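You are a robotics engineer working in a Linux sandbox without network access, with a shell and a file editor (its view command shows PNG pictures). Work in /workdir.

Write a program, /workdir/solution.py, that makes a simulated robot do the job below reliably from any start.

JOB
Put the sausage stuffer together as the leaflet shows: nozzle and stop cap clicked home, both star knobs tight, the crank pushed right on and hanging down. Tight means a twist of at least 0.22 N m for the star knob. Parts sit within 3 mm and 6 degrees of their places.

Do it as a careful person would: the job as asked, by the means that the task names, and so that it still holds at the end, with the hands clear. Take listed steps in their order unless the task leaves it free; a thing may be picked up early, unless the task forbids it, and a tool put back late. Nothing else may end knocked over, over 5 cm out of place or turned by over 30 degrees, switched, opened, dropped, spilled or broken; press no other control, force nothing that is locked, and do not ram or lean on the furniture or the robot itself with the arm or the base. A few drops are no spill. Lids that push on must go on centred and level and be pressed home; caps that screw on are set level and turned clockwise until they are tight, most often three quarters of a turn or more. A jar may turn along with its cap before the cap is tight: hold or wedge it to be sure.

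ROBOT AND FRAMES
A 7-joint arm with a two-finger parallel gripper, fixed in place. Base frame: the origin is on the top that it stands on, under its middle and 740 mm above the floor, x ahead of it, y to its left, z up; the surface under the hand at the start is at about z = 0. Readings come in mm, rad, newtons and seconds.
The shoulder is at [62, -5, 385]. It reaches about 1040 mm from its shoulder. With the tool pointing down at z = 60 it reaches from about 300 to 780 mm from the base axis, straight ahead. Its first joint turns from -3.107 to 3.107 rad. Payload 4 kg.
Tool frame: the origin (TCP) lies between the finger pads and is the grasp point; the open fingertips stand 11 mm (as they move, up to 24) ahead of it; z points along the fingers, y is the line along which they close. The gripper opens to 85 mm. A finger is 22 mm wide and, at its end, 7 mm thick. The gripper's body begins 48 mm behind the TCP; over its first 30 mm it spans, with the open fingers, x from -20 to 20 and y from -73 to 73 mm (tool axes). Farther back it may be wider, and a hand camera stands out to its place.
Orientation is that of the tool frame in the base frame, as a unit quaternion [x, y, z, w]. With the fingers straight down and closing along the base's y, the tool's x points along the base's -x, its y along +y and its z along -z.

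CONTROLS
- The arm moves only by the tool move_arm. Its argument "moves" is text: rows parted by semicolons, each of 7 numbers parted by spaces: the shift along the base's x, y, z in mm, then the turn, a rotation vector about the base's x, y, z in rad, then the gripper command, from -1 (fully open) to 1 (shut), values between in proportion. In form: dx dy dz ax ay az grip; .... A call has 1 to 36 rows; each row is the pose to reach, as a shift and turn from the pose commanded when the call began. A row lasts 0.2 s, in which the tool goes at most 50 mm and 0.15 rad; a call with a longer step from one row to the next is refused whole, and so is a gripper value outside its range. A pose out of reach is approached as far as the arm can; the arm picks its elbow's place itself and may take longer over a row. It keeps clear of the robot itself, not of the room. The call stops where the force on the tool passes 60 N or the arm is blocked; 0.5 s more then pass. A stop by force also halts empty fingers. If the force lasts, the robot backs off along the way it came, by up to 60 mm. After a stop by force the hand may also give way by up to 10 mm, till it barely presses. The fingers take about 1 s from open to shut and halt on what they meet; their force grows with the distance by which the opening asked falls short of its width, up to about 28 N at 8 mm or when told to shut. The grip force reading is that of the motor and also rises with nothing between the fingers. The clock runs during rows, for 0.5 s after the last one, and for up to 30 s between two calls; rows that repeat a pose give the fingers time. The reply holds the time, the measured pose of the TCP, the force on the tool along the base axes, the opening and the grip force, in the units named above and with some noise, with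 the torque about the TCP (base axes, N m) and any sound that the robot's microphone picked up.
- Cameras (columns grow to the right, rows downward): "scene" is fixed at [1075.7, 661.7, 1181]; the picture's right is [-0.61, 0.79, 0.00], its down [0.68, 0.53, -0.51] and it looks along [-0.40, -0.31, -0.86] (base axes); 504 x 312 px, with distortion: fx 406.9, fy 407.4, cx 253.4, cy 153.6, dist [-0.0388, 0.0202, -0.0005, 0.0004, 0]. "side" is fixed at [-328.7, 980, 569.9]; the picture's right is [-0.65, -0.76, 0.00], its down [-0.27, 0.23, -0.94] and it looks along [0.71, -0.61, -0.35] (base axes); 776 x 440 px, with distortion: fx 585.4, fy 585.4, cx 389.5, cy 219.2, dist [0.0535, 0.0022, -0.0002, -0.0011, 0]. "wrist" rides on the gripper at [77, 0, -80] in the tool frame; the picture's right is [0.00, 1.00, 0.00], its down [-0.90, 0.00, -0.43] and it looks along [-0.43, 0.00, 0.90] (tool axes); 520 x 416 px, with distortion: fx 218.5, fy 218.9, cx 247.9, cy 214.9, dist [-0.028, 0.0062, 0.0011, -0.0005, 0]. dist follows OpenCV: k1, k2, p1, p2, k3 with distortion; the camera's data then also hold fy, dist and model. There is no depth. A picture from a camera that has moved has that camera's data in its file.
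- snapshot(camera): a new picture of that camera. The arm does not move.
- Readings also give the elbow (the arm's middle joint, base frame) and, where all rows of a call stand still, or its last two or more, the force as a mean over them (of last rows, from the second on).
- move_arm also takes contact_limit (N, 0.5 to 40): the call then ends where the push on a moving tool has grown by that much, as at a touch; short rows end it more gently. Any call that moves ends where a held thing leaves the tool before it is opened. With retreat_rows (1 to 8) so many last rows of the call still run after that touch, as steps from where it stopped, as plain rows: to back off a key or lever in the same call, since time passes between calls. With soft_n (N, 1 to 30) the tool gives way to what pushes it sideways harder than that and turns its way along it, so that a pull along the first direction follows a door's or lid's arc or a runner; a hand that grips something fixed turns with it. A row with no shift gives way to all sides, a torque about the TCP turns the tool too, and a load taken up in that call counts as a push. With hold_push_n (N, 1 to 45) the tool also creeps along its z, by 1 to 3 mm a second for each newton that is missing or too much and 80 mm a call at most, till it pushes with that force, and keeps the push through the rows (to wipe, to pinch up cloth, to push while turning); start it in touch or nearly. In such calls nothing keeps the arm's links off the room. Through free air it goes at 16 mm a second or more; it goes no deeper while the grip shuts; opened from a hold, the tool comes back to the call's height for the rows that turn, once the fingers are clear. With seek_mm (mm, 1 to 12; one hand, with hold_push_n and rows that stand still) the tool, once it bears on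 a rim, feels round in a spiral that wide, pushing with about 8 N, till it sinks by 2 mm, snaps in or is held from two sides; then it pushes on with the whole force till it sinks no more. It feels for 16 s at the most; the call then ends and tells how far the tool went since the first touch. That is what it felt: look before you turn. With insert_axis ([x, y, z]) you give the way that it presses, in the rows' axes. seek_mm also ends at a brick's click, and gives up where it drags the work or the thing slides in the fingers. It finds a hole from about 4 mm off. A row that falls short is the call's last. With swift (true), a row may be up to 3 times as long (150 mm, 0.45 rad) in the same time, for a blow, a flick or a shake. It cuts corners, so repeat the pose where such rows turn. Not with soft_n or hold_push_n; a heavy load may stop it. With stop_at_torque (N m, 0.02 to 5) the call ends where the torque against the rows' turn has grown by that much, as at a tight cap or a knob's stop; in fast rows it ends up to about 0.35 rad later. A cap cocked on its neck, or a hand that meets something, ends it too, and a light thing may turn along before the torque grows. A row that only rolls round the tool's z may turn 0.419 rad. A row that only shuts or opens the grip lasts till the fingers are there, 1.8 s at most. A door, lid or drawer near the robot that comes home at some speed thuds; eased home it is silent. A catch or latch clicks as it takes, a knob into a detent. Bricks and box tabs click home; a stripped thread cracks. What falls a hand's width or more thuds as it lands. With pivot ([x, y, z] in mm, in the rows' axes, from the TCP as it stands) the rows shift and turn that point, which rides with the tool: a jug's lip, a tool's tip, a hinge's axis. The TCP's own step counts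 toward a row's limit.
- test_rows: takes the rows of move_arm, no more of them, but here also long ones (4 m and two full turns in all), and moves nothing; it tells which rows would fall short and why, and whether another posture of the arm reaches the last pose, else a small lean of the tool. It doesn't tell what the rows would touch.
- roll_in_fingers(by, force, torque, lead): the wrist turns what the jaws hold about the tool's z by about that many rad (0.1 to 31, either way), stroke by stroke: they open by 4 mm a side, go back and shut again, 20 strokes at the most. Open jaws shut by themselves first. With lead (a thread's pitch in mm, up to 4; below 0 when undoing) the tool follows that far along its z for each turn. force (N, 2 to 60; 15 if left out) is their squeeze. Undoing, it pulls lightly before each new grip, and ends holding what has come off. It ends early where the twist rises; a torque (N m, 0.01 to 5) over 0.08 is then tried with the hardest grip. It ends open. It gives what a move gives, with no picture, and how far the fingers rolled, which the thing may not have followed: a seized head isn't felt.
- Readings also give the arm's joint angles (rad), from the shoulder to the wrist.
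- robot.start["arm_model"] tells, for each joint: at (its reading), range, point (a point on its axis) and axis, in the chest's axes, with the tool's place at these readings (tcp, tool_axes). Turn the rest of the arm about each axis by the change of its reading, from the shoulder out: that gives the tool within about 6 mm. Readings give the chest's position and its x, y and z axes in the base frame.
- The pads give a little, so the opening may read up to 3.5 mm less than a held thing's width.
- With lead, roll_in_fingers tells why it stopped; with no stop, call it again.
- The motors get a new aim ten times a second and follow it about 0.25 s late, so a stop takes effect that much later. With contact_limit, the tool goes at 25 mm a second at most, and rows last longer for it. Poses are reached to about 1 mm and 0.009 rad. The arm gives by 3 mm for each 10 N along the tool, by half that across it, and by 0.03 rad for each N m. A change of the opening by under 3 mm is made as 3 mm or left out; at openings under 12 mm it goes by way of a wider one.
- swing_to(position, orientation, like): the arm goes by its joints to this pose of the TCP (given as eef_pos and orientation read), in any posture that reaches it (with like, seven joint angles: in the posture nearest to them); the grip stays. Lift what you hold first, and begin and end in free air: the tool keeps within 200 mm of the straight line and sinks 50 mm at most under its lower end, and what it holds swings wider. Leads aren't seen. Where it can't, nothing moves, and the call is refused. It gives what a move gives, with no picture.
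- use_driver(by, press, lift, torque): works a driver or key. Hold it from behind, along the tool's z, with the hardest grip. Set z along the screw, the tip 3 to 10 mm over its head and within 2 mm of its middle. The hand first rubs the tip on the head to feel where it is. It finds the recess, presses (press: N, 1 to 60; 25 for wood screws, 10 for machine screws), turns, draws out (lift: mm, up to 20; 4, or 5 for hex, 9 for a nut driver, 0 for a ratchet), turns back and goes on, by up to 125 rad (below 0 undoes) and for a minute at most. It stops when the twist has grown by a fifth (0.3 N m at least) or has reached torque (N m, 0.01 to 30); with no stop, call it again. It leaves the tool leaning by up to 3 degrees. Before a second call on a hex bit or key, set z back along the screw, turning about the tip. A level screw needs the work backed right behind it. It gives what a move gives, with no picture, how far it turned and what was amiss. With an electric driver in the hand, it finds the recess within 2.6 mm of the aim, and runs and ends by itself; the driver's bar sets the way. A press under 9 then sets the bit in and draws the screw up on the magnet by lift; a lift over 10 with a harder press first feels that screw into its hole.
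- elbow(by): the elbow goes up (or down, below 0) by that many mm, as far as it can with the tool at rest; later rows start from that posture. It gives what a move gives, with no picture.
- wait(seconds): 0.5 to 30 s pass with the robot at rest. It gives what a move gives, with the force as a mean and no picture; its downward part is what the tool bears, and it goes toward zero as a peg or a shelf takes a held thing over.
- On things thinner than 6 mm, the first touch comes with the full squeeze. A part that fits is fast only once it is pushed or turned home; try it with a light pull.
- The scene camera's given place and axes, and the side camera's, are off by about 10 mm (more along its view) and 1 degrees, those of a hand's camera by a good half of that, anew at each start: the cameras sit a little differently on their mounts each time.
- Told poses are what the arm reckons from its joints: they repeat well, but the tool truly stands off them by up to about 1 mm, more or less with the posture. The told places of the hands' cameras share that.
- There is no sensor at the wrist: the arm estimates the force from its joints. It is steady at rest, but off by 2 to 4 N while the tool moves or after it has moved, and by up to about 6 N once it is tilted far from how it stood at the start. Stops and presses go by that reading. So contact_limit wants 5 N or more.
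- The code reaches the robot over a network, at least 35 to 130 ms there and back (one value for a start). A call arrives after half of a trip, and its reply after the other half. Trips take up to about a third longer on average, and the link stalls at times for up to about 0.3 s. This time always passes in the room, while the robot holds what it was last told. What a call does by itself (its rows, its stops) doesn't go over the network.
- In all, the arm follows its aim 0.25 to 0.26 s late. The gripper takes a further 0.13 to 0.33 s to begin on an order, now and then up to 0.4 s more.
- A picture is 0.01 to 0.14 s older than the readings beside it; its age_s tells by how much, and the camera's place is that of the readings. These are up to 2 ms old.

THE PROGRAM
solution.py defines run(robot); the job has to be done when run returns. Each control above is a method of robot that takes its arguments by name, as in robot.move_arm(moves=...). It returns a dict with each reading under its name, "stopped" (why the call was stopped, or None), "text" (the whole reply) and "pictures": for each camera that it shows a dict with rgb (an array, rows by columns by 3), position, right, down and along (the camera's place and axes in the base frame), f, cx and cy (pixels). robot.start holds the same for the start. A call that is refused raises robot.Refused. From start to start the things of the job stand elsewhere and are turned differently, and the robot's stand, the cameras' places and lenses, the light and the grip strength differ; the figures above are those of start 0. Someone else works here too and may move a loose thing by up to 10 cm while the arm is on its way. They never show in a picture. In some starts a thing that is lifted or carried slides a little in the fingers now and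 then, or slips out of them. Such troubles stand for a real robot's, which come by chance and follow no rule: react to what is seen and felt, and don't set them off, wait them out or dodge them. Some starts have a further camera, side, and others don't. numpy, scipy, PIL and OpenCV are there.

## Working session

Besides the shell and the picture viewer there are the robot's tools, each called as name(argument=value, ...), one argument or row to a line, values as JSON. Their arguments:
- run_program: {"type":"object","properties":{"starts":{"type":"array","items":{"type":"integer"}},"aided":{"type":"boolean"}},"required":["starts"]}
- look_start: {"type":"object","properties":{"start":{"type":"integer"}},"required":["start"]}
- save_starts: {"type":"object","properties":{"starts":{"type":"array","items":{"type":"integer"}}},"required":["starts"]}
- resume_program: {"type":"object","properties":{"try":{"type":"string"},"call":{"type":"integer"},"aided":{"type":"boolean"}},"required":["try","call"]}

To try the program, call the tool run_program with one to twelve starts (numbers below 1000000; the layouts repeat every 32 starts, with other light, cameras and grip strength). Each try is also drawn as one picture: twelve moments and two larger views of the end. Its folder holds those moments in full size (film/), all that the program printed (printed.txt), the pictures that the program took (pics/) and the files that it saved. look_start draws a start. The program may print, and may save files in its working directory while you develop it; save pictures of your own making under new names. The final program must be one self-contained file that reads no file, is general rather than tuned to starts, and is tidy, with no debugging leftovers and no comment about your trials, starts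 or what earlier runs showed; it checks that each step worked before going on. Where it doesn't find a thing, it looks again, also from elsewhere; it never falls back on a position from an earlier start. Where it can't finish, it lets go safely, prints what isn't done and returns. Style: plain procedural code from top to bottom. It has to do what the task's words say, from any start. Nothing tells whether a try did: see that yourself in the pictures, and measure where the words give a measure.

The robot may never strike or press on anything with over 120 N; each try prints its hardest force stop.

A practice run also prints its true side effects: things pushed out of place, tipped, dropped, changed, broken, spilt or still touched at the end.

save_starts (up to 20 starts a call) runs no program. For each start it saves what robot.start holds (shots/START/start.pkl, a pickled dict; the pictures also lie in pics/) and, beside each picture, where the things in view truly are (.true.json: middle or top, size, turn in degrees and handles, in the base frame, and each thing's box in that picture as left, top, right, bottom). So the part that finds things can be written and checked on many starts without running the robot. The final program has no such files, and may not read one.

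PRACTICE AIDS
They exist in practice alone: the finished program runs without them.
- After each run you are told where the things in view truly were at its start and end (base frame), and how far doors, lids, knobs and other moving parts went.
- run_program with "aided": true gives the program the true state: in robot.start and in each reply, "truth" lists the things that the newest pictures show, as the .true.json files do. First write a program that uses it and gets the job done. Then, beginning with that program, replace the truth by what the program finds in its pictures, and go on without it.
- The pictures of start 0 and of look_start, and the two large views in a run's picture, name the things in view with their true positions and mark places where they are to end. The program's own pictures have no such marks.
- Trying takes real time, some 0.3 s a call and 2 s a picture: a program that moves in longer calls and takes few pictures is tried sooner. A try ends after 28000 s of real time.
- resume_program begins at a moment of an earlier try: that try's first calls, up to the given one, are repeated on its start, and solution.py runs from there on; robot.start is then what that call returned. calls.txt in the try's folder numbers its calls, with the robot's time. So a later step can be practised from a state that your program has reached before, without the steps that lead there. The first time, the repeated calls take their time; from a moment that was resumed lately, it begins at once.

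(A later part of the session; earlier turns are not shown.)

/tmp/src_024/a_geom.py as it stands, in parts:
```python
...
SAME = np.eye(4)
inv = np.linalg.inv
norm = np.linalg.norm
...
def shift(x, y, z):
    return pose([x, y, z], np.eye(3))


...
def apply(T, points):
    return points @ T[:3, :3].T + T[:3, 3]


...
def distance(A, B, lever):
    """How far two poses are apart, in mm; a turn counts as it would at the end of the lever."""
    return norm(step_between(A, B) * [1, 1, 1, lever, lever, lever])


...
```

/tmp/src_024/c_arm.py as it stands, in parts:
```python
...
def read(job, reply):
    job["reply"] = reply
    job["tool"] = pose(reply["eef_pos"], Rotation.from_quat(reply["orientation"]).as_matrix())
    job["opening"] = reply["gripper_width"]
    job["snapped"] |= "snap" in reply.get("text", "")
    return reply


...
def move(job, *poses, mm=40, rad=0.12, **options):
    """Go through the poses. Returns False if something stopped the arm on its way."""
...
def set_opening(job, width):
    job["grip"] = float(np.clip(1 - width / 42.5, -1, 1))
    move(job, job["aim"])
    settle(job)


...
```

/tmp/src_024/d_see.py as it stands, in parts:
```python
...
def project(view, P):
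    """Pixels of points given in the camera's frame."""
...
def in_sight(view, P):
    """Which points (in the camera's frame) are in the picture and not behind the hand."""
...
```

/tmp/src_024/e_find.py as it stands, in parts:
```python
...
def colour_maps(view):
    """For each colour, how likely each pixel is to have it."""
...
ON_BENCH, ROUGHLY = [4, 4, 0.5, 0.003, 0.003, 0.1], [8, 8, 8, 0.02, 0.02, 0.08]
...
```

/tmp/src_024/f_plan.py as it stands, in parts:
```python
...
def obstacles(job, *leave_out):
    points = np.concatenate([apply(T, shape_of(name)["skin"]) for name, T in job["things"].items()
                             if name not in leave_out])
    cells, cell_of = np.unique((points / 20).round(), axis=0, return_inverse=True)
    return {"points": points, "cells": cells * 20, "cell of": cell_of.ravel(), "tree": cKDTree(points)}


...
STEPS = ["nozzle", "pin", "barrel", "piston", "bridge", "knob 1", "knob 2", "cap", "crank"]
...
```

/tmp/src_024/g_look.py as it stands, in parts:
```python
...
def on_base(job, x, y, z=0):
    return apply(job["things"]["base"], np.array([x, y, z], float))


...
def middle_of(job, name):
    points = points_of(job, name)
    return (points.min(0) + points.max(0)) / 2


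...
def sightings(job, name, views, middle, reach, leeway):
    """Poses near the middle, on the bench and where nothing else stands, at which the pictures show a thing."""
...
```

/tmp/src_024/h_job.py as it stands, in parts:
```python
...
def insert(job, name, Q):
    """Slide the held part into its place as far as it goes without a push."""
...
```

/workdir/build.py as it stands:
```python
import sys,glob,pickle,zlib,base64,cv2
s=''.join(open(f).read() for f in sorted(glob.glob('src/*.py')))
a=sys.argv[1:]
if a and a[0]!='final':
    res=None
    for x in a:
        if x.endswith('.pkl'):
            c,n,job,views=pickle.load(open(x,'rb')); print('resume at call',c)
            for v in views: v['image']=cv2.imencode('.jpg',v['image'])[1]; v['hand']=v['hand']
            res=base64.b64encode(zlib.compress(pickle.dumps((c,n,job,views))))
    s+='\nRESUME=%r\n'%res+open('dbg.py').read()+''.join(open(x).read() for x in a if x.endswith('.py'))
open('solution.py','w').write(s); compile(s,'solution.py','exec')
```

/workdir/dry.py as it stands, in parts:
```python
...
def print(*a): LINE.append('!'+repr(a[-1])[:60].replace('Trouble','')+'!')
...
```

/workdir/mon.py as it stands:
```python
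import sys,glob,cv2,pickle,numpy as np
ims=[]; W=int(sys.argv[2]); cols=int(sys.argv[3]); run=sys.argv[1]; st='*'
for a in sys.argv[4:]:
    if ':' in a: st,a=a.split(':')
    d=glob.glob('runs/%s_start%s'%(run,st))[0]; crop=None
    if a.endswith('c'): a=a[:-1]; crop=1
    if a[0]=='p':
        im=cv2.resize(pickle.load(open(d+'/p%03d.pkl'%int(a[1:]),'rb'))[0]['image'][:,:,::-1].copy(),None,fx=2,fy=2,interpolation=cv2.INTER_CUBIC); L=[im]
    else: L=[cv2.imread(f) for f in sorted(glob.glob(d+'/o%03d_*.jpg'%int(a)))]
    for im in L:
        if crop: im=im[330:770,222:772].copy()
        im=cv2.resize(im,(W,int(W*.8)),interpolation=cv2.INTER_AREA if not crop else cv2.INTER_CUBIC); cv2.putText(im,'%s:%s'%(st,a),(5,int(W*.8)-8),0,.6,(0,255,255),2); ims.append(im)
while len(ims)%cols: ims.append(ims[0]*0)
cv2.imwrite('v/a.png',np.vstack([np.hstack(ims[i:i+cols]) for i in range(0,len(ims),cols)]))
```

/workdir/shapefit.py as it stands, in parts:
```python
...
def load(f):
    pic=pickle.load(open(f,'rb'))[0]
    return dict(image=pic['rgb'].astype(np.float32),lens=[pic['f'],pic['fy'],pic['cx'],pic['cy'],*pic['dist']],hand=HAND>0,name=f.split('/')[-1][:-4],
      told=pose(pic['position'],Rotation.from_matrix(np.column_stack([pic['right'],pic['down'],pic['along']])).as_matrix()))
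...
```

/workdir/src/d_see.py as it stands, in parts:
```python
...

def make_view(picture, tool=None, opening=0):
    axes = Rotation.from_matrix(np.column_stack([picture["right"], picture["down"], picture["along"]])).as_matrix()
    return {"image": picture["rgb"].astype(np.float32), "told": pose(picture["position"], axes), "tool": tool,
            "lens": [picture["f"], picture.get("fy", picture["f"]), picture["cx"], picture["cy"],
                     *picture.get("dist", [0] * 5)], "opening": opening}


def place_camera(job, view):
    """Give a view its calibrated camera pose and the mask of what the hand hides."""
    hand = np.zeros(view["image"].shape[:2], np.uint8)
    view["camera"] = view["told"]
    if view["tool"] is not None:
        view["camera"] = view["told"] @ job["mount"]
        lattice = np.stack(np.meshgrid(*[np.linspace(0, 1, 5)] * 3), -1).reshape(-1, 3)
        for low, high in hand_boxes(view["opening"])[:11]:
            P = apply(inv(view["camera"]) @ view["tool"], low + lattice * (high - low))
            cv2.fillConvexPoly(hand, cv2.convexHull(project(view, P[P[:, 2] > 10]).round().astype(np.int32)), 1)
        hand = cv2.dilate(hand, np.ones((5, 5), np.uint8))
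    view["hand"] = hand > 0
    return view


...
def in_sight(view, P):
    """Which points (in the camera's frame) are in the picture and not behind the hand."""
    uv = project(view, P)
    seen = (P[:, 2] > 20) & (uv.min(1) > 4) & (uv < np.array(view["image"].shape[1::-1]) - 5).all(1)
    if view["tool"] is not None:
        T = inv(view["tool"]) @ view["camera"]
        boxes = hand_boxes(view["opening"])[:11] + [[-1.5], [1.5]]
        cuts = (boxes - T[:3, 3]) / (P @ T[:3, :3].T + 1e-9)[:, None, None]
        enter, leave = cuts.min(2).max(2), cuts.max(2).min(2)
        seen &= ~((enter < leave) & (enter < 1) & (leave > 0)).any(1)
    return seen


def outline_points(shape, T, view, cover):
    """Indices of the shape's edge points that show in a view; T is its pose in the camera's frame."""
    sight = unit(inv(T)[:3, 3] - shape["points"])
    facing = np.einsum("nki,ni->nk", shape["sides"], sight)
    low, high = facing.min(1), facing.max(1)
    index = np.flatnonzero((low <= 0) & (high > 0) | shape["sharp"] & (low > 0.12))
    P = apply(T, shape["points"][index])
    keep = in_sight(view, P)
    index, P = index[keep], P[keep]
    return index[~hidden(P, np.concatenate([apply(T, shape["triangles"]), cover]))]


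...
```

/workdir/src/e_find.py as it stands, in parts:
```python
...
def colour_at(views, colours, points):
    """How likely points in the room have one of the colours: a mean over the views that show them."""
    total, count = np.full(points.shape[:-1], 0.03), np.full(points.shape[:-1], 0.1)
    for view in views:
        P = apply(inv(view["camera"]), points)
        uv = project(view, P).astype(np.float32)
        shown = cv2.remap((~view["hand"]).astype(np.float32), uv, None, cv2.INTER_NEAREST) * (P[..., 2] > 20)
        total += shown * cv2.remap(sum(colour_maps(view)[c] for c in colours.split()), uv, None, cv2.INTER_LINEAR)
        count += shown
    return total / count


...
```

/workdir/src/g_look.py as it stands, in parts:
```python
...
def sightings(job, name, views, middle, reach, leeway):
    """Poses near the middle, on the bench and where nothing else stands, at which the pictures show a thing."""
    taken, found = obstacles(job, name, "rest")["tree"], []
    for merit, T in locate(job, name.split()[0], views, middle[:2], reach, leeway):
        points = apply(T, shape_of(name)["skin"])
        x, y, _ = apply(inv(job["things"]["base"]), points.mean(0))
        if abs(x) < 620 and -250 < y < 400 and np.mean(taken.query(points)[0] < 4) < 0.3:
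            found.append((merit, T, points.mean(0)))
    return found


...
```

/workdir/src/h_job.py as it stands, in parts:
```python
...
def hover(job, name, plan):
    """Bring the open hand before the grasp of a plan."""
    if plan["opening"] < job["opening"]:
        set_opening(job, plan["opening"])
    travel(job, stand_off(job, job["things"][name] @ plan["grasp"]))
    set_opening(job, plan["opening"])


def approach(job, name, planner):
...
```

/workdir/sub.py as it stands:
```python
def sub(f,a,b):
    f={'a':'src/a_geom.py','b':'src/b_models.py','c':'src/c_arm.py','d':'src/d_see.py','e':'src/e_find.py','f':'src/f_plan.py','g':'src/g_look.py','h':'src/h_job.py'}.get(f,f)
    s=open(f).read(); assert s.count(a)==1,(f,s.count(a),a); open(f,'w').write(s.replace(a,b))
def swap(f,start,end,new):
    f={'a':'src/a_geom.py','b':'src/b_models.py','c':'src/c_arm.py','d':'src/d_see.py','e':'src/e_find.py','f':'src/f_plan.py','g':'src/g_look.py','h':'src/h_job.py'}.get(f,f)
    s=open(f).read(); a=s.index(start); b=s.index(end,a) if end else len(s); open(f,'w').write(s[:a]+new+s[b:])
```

View /workdir/v/a.png

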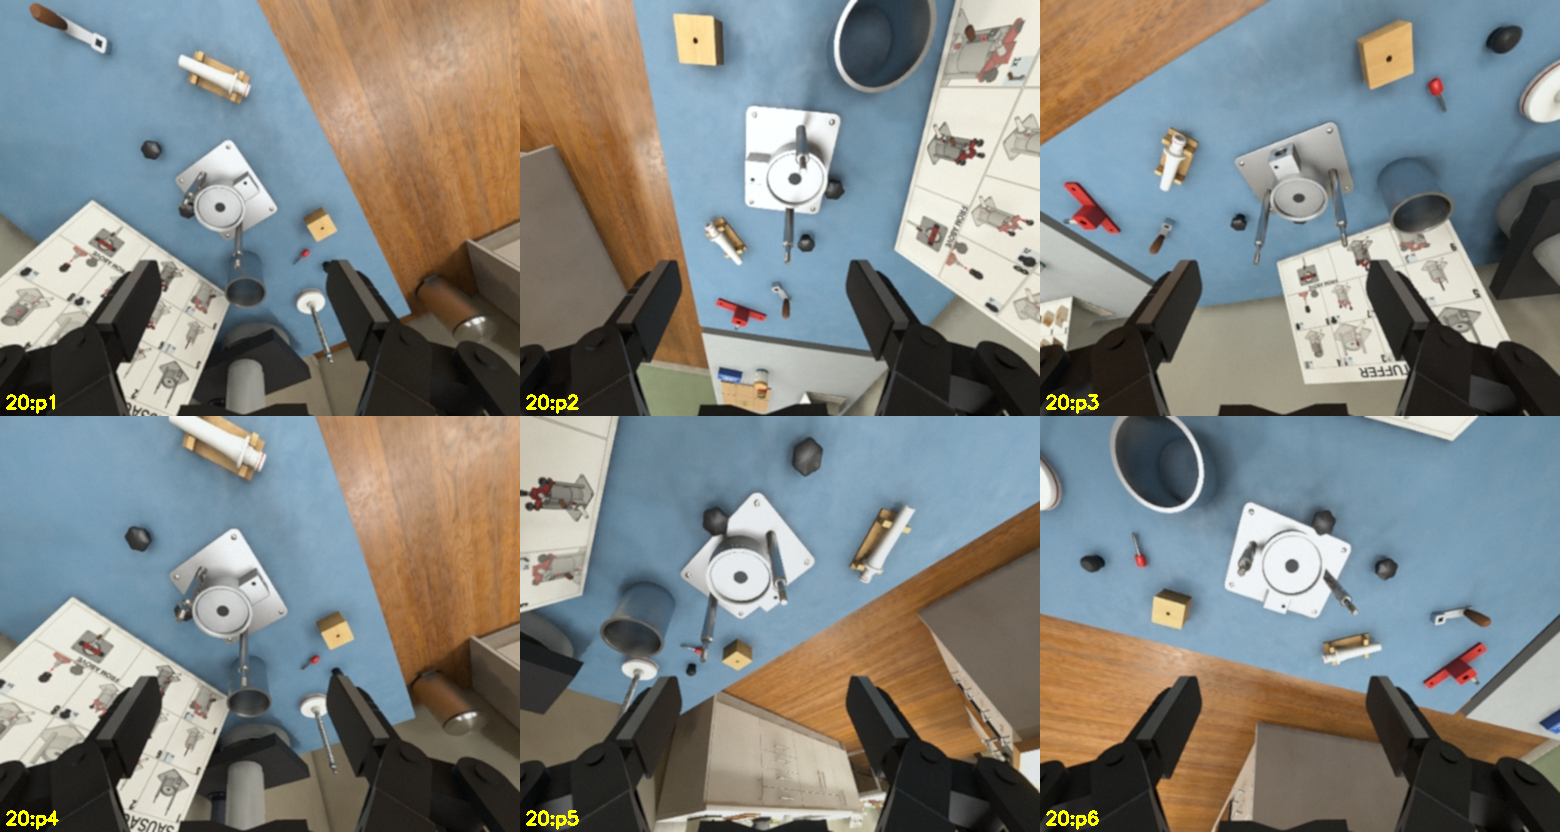

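```bash
cd /workdir && cat > /tmp/e4.py <<'E'
import sys; sys.path.insert(0,'/workdir')
from sub import *
sub('d','''    view["hand"] = hand > 0
    return view
''','''    view["hand"], view["depth"] = hand > 0, np.full(hand.shape, FAR, np.float32)
    return view
''')
sub('d','''def make_view(''','''FAR = 1e4       # mm, the depth of a pixel that shows nothing known


def make_view(''')
sub('d','''    """Which points (in the camera's frame) are in the picture and not behind the hand."""
    uv = project(view, P)
    seen = (P[:, 2] > 20) & (uv.min(1) > 4) & (uv < np.array(view["image"].shape[1::-1]) - 5).all(1)
''','''    """Which points (in the camera's frame) are in the picture, and not behind the hand or the view's depth."""
    uv = project(view, P).round().astype(int)
    seen = (P[:, 2] > 20) & (uv.min(1) > 4) & (uv < np.array(view["image"].shape[1::-1]) - 5).all(1)
    seen[seen] = P[seen, 2] < view["depth"][uv[seen, 1], uv[seen, 0]]
''')
sub('d','''def outline_points(''','''def with_depth(view, points):
    """A copy of the view that knows how far away the given surface points are, pixel by pixel."""
    P, depth = apply(inv(view["camera"]), points), view["depth"].copy()
    P = P[in_sight(view, P)]
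    u, v = project(view, P).round().astype(int).T
    np.minimum.at(depth, (v, u), P[:, 2])
    return {**view, "depth": cv2.morphologyEx(depth, cv2.MORPH_OPEN, np.ones((5, 5), np.uint8))}


def outline_points(''')
sub('e','''        shown = cv2.remap((~view["hand"]).astype(np.float32), uv, None, cv2.INTER_NEAREST) * (P[..., 2] > 20)
        total += shown * cv2.remap(sum(colour_maps(view)[c] for c in colours.split()), uv, None, cv2.INTER_LINEAR)
        count += shown
''','''        depth = cv2.remap(view["depth"] * ~view["hand"], uv, None, cv2.INTER_NEAREST) * (P[..., 2] > 20)
        shown = depth > (FAR - 1 if "bench" in colours else np.abs(P[..., 2]))
        total += shown * cv2.remap(sum(colour_maps(view)[c] for c in colours.split()), uv, None, cv2.INTER_LINEAR)
        count += np.where(shown, 1, 0.1 * (depth > 0))
''')
sub('g','''    taken, found = obstacles(job, name, "rest")["tree"], []
''','''    taken, known, found = obstacles(job, name, "rest")["tree"], obstacles(job, name, "rest", "stand")["points"], []
    views = [with_depth(view, known) for view in views]
''')
E
python3 /tmp/e4.py; cat > /tmp/t24.py <<'E'
# offline survey check: python3 t24.py SRC dirs...
import sys,glob,pickle,time,numpy as np
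exec(''.join(open(f).read() for f in sorted(glob.glob(sys.argv[1]+'/*.py'))))
KEY={'nozzle':'stuffer nozzle','pin':'locking pin','barrel':'stuffer barrel','piston':'stuffer piston','bridge':'gearbox bridge','knob':'star knob','cap':'round stop cap','crank':'stuffer crank','block':'pin block','rest':'nozzle rest'}
for d in sys.argv[2:]:
    f=sorted(glob.glob(d+'/state_nozzle_*.pkl'),key=lambda f:int(f.split('_')[-1][:-4]))
    if not f: continue
    c,n,job,views=pickle.load(open(f[0],'rb')); old=job['things']; t0=time.time()
    truth=[t for k in range(1,9) for t in pickle.load(open(d+'/p%03d.pkl'%k,'rb'))[2]]
    for v in views: v['image']=v['image'].astype(np.float32); del v['colours']; v['depth']=np.full(v['hand'].shape,1e4,np.float32); colour_maps(v)
    job['things']={'base':old['base'],'stand':SAME,'leaflet':old['base']@shift(0,170,0)}; out=[]
    for name in ['leaflet','block','rest',*STEPS]:
        middle,reach=(on_base(job,0,210),200) if name=='leaflet' else (on_base(job,0,0),560)
        found=sightings(job,name,views,middle,reach,ON_BENCH); m=found[0][0] if found else 0
        ok=m>(0.14 if name in STEPS else 0.1); err=0
        if ok:
            job['things'][name]=found[0][1]
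            if name=='leaflet': err=distance(found[0][1],old['leaflet'],200)
            else: err=min([norm(middle_of(job,name)[:2]-t['centre'][:2]) for t in truth if t['name']==KEY[name.split()[0]]],default=0)
        out.append('%s %.2f%s'%(name[:3],m,'' if ok and err<8 else '!ERR%.0f'%err if ok else '!MISS'))
    print(d[5:],*out,'%.0fs'%(time.time()-t0),flush=True)
E
export OMP_NUM_THREADS=1; D="runs/024_start20 runs/024_start52 runs/020_start5 runs/021_start107"; (python3 /tmp/t24.py /tmp/src_024 $D > /tmp/d1.txt 2>&1 &) ; python3 /tmp/t24.py src $D; echo old; cat /tmp/d1.txt
```

```text
024_start20 lea 0.47 blo 0.43 res 0.21 noz 0.26 pin 0.27 bar 0.27 pis 0.33 bri 0.35!ERR14 kno 0.42 kno 0.32 cap 0.46 cra 0.45 37s
024_start52 lea 0.55 blo 0.49 res 0.21 noz 0.32 pin 0.41 bar 0.35 pis 0.37 bri 0.41!ERR13 kno 0.42 kno 0.32 cap 0.53 cra 0.53 34s
020_start5 lea 0.58 blo 0.51 res 0.25 noz 0.33 pin 0.12!MISS bar 0.39 pis 0.40 bri 0.51!ERR27 kno 0.48 kno 0.47 cap 0.44 cra 0.40 32s
021_start107 lea 0.50 blo 0.48 res 0.31 noz 0.29 pin 0.44 bar 0.37 pis 0.44 bri 0.40!ERR26 kno 0.37 kno 0.37 cap 0.39 cra 0.53 32s
old
024_start20 lea 0.47 blo 0.43 res 0.21 noz 0.26 pin 0.26 bar 0.25 pis 0.33 bri 0.35!ERR14 kno 0.42 kno 0.00!MISS cap 0.46 cra 0.45 23s
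024_start52 lea 0.55 blo 0.49 res 0.21 noz 0.32 pin 0.41 bar 0.34 pis 0.37 bri 0.41!ERR13 kno 0.42 kno 0.11!MISS cap 0.53 cra 0.53 22s
020_start5 lea 0.59 blo 0.51 res 0.25 noz 0.33 pin 0.11!MISS bar 0.38 pis 0.40 bri 0.51!ERR27 kno 0.47 kno 0.43 cap 0.43 cra 0.40 24s
021_start107 lea 0.50 blo 0.48 res 0.30 noz 0.28 pin 0.44 bar 0.34 pis 0.43 bri 0.40!ERR26 kno 0.37 kno 0.34 cap 0.39 cra 0.53 27s
```

```bash
cd /workdir && export OMP_NUM_THREADS=1; (nohup python3 /tmp/t24.py src runs/024_start{16,17,19,25,48,49,57,59} runs/018_start* > /tmp/s1.txt 2>&1 &); (nohup python3 /tmp/t24.py src runs/020_start* runs/021_start* > /tmp/s2.txt 2>&1 &); for s in 25 48 57; do echo "--- $s"; grep -B5 -A3 "no clear way\|did not close" runs/024_start$s/log.txt | cut -c1-165; done
```

```text
--- 25
Trouble: no clear way for the hand
== nozzle (call 60, 236 s real)
 plan pin cost 4.4 lean 0>0 width 15 opening 37 to tip 90
  approach pin pic 11 ok sup 0.57 col 0.95 [-1.2 -1.0 -0.1 | -0.0 -0.0 -3.2] w=36.8
--- 48
  look_over pin pic 31 BAD sup 0.15 col 0.39 [1.9 -0.1 -0.0 | -0.0 0.0 -1.4] w=32.8
  sightings pin pic 34 ['0.56 [-354. -169.    7.] tip 94', '0.52 [-354. -169.    8.] tip 99', '0.50 [-354. -169.    9.] tip 87']
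  sightings pin pic 37 ['0.51 [-354. -169.    7.] tip 90', '0.49 [-354. -169.    8.] tip 89', '0.47 [-354. -169.    8.] tip 91']
 plan pin cost 3.2 lean 26>65 width 15 opening 37 to tip 0
  approach pin pic 38 ok sup 0.60 col 0.95 [-0.8 0.4 -0.0 | -0.0 -0.0 0.3] w=36.7
Trouble: the fingers did not close on the pin
== pin (call 297, 937 s real)
  look_over pin pic 39 BAD sup 0.01 col 0.00 [0.1 -3.7 -0.0 | -0.0 -0.0 0.9] w=36.7
  sightings pin pic 42 ['0.52 [-306. -110.    7.] tip 91', '0.49 [-306. -111.    8.] tip 87', '0.43 [-305. -110.    8.] tip 95']
--- 57
== nozzle (call 59, 221 s real)
 plan pin cost 4.2 lean 0>0 width 15 opening 37 to tip 90
  approach pin pic 11 ok sup 0.56 col 0.98 [-0.2 -0.4 -0.1 | 0.0 -0.0 -0.3] w=36.8
Trouble: the fingers did not close on the pin
== nozzle (call 88, 316 s real)
  look_over pin pic 12 BAD sup 0.00 col 0.00 [-0.2 -0.1 0.0 | 0.0 0.0 0.0] w=36.8
  sightings pin pic 15 ['0.66 [  73. -166.    7.] tip 90', '0.62 [  73. -167.    8.] tip 88', '0.55 [  73. -167.    8.] tip 92']
--
== crank (call 733, 2306 s real)
 plan crank None 
 plan crank cost 5.7 lean 45>46 width 22 opening 31 to tip 0
  approach crank pic 89 ok sup 0.60 col 0.69 [0.7 0.8 0.4 | 0.1 0.0 0.2] w=30.7
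   #751 move_arm {'contact_limit': 10} t=1577 F=[ 0.5 -0.8  1.7] M=[-0.13, 0.34, 0.08] w=30.7 stopped in row 13: TOUCH
Trouble: the fingers did not close on the crank
== crank (call 753, 2336 s real)
 plan crank None 
 plan crank cost 5.6 lean 45>46 width 22 opening 31 to tip 0
  approach crank pic 91 ok sup 0.58 col 0.68 [0.2 0.1 -0.1 | 0.1 0.0 -0.1] w=30.7
   #774 move_arm {'contact_limit': 10} t=1616 F=[1.2 0.9 0.2] M=[-0.07, 0.41, 0.13] w=30.7 stopped in row 13: TOUCH
Trouble: the fingers did not close on the crank
== crank (call 776, 2373 s real)
 plan crank None 
 plan crank cost 5.5 lean 45>46 width 22 opening 31 to tip 0
```

```bash
cd /workdir && awk '/== crank/{p=1} p' runs/024_start57/log.txt | cut -c1-165 | sed -n '1,12p;22,50p'; python3 mon.py 024 600 2 57:p88 57:89
```

```text
== crank (call 623, 2132 s real)
 plan crank None 
 plan crank cost 3.7 lean 24>24 width 22 opening 44 to tip 0
  approach crank pic 76 ok sup 0.57 col 0.84 [1.1 -1.1 -0.0 | -0.0 -0.0 -0.1] w=44.8
  look_in_hand crank pic 77 ok sup 0.47 col 0.59 [-0.3 -0.4 -0.5 | 0.2 0.2 0.1] w=21.8
  look_in_hand crank pic 78 ok sup 0.51 col 0.53 [0.4 -0.2 0.4 | 0.9 -3.0 1.6] w=21.8
 plan crank cost 3.0 lean 55>35 width 22 opening 44 to tip 90
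  approach crank pic 80 ok sup 0.72 col 0.73 [2.0 0.4 -0.3 | 0.0 -0.1 0.1] w=44.5
  look_in_hand crank pic 81 ok sup 0.64 col 0.84 [-0.1 0.7 0.2 | 0.3 0.1 -0.0] w=22.1
   #681 move_arm {} t=1475 F=[-2.2  1.4 -0.3] M=[0.12, 0.04, 0.61] w=0.0 heard: thud, thud / stopped in row 15: the held thing left the tool; the commanded pose is n
Trouble: the crank slipped
  sightings crank pic 84 ['0.51 [ 162. -158.   11.] tip 90', '0.25 [ 172. -175.   12.] tip 93', '0.24 [ 174. -152.   11.] tip 88']
 plan crank cost 5.6 lean 45>46 width 22 opening 31 to tip 0
  approach crank pic 91 ok sup 0.58 col 0.68 [0.2 0.1 -0.1 | 0.1 0.0 -0.1] w=30.7
   #774 move_arm {'contact_limit': 10} t=1616 F=[1.2 0.9 0.2] M=[-0.07, 0.41, 0.13] w=30.7 stopped in row 13: TOUCH
Trouble: the fingers did not close on the crank
== crank (call 776, 2373 s real)
 plan crank None 
 plan crank cost 5.5 lean 45>46 width 22 opening 31 to tip 0
  approach crank pic 93 ok sup 0.56 col 0.68 [-1.0 -2.8 -0.0 | 0.1 0.1 2.2] w=30.7
  look_in_hand crank pic 94 BAD sup 0.26 col 0.51 [9.9 1.3 0.9 | -1.5 -2.4 4.7] w=22.1
  look_in_hand crank pic 94 ok sup 0.53 col 0.69 [11.6 1.9 10.8 | -4.4 -1.0 3.2] w=22.1
  look_in_hand crank pic 95 ok sup 0.56 col 0.65 [0.7 -0.6 1.3 | 0.0 0.1 -0.2] w=22.1
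  sightings crank pic 98 ['0.66 [365. -87.  18.] tip 0', '0.24 [369. -85.  11.] tip 79']
  sightings crank pic 101 ['0.61 [365. -87.  18.] tip 0', '0.19 [371. -83.  11.] tip 74', '0.13 [364. -87.  11.] tip 85']
 plan crank cost 3.3 lean 55>35 width 22 opening 44 to tip 90
  approach crank pic 103 ok sup 0.74 col 0.59 [-0.2 -0.5 -0.1 | 0.0 -0.1 0.1] w=44.8
  look_in_hand crank pic 104 ok sup 0.68 col 0.70 [-0.2 0.3 0.4 | 0.1 0.2 -0.2] w=22.1
  look_in_hand crank pic 105 ok sup 0.58 col 0.57 [1.3 -0.0 -0.0 | -0.1 -3.2 0.2] w=22.1
  stuffer pic 105 sup 0.59 [ 0.7 -0.3  0.1]
    -> part at [-0.3 0.3 14.2 | 0.0 -0.1 0.1]
   #891 move_arm {'hold_push_n': 22} t=1804 F=[19.2 12.1 -4. ] M=[-0.05, 0.27, 0.29] w=22.1 
    -> part at [-1.1 0.4 1.2 | -1.4 0.6 -0.3]
   #892 move_arm {'hold_push_n': 2} t=1807 F=[ 1.6  1.7 -0.9] M=[-0.12, 0.47, 0.35] w=22.1 
    -> part at [-0.8 0.5 1.7 | -0.1 -0.1 0.1]
  stuffer pic 106 sup 0.57 [ 0.5 -0.3  0.2]
  look_at_seat crank pic 106 ok sup 0.54 col 0.61 [-0.1 0.1 -1.2 | 1.4 0.3 0.0] w=32.6
  SEAT crank gap 0.0 
 plan nozzle cost 0.4 lean 19>19 width 20 opening 42 
   #907 move_arm {'hold_push_n': 26} t=1832 F=[20.9 15.3  0.8] M=[0.08, 0.09, 0.34] w=20.5 
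    -> part at [0.2 0.2 0.2 | -1.8 0.0 -0.5]
```

View /workdir/v/a.png

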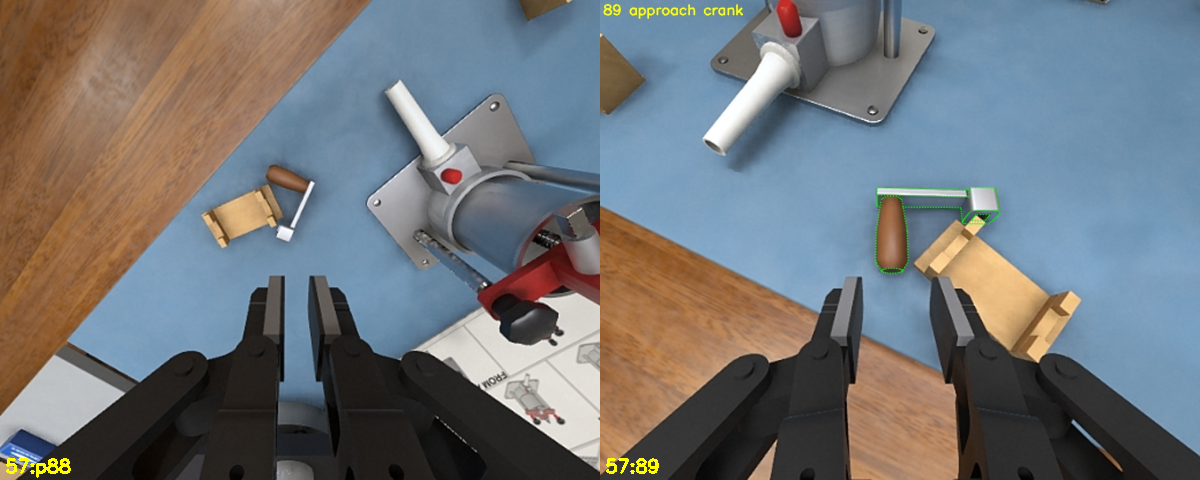

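```bash
cd /workdir && python3 - <<'E'
from sub import *
sub('h','''        set_opening(job, plan["opening"])
    move(job, start, mm=15)
''','''        set_opening(job, plan["opening"])
    else:
        job["barred"].append(T)
    move(job, start, mm=15)
''')
E
sleep 560; wc -l /tmp/s1.txt /tmp/s2.txt
```

```text
  19 /tmp/s1.txt
  19 /tmp/s2.txt
  38 total
```

```bash
for i in $(seq 55); do pgrep -f t24.py >/dev/null || break; sleep 10; done; cat /tmp/s1.txt /tmp/s2.txt | sed -E 's/(bri [0-9.]+)!ERR[12][0-9]/\1/' > /tmp/s3.txt; grep -c . /tmp/s3.txt; grep '!' /tmp/s3.txt; python3 - <<'E'
import numpy as np,re
R=[[float(x) for x in re.findall(r' (\d\.\d\d)',l)] for l in open('/tmp/s3.txt')]
R=np.array([r for r in R if len(r)==12]); print('lea blo res noz pin bar pis bri k1 k2 cap cra'); print(np.sort(R,0)[:3]); print(np.median(R,0))
E
```

```text
43
024_start48 lea 0.58 blo 0.40 res 0.26 noz 0.22 pin 0.44 bar 0.47 pis 0.33 bri 0.35!ERR8 kno 0.36 kno 0.35 cap 0.50 cra 0.44 30s
018_start1 lea 0.55 blo 0.49 res 0.28 noz 0.25 pin 0.51 bar 0.40 pis 0.42 bri 0.54!ERR8 kno 0.30 kno 0.29 cap 0.46 cra 0.55 33s
020_start1 lea 0.55 blo 0.49 res 0.28 noz 0.25 pin 0.52 bar 0.41 pis 0.43 bri 0.53!ERR8 kno 0.30 kno 0.29 cap 0.46 cra 0.54 31s
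020_start5 lea 0.58 blo 0.51 res 0.25 noz 0.33 pin 0.12!MISS bar 0.39 pis 0.40 bri 0.51 kno 0.48 kno 0.47 cap 0.44 cra 0.40 29s
021_start101 lea 0.55 blo 0.44 res 0.19 noz 0.26 pin 0.11!MISS bar 0.35 pis 0.36 bri 0.45 kno 0.44 kno 0.43 cap 0.46 cra 0.39 30s
lea blo res noz pin bar pis bri k1 k2 cap cra
[[0.45 0.36 0.17 0.15 0.11 0.21 0.3  0.33 0.29 0.25 0.35 0.29]
 [0.46 0.36 0.19 0.2  0.12 0.26 0.3  0.35 0.29 0.26 0.37 0.3 ]
 [0.47 0.39 0.2  0.21 0.24 0.3  0.32 0.37 0.3  0.27 0.39 0.32]]
[0.59 0.46 0.25 0.26 0.43 0.37 0.39 0.46 0.39 0.36 0.45 0.47]
```

```bash
cd /workdir && python3 build.py debug; rm -rf /tmp/src_025; cp -r src /tmp/src_025; df -h /workdir | tail -1
```

```text
/dev/vda        252G   17G   65G  21% /
```

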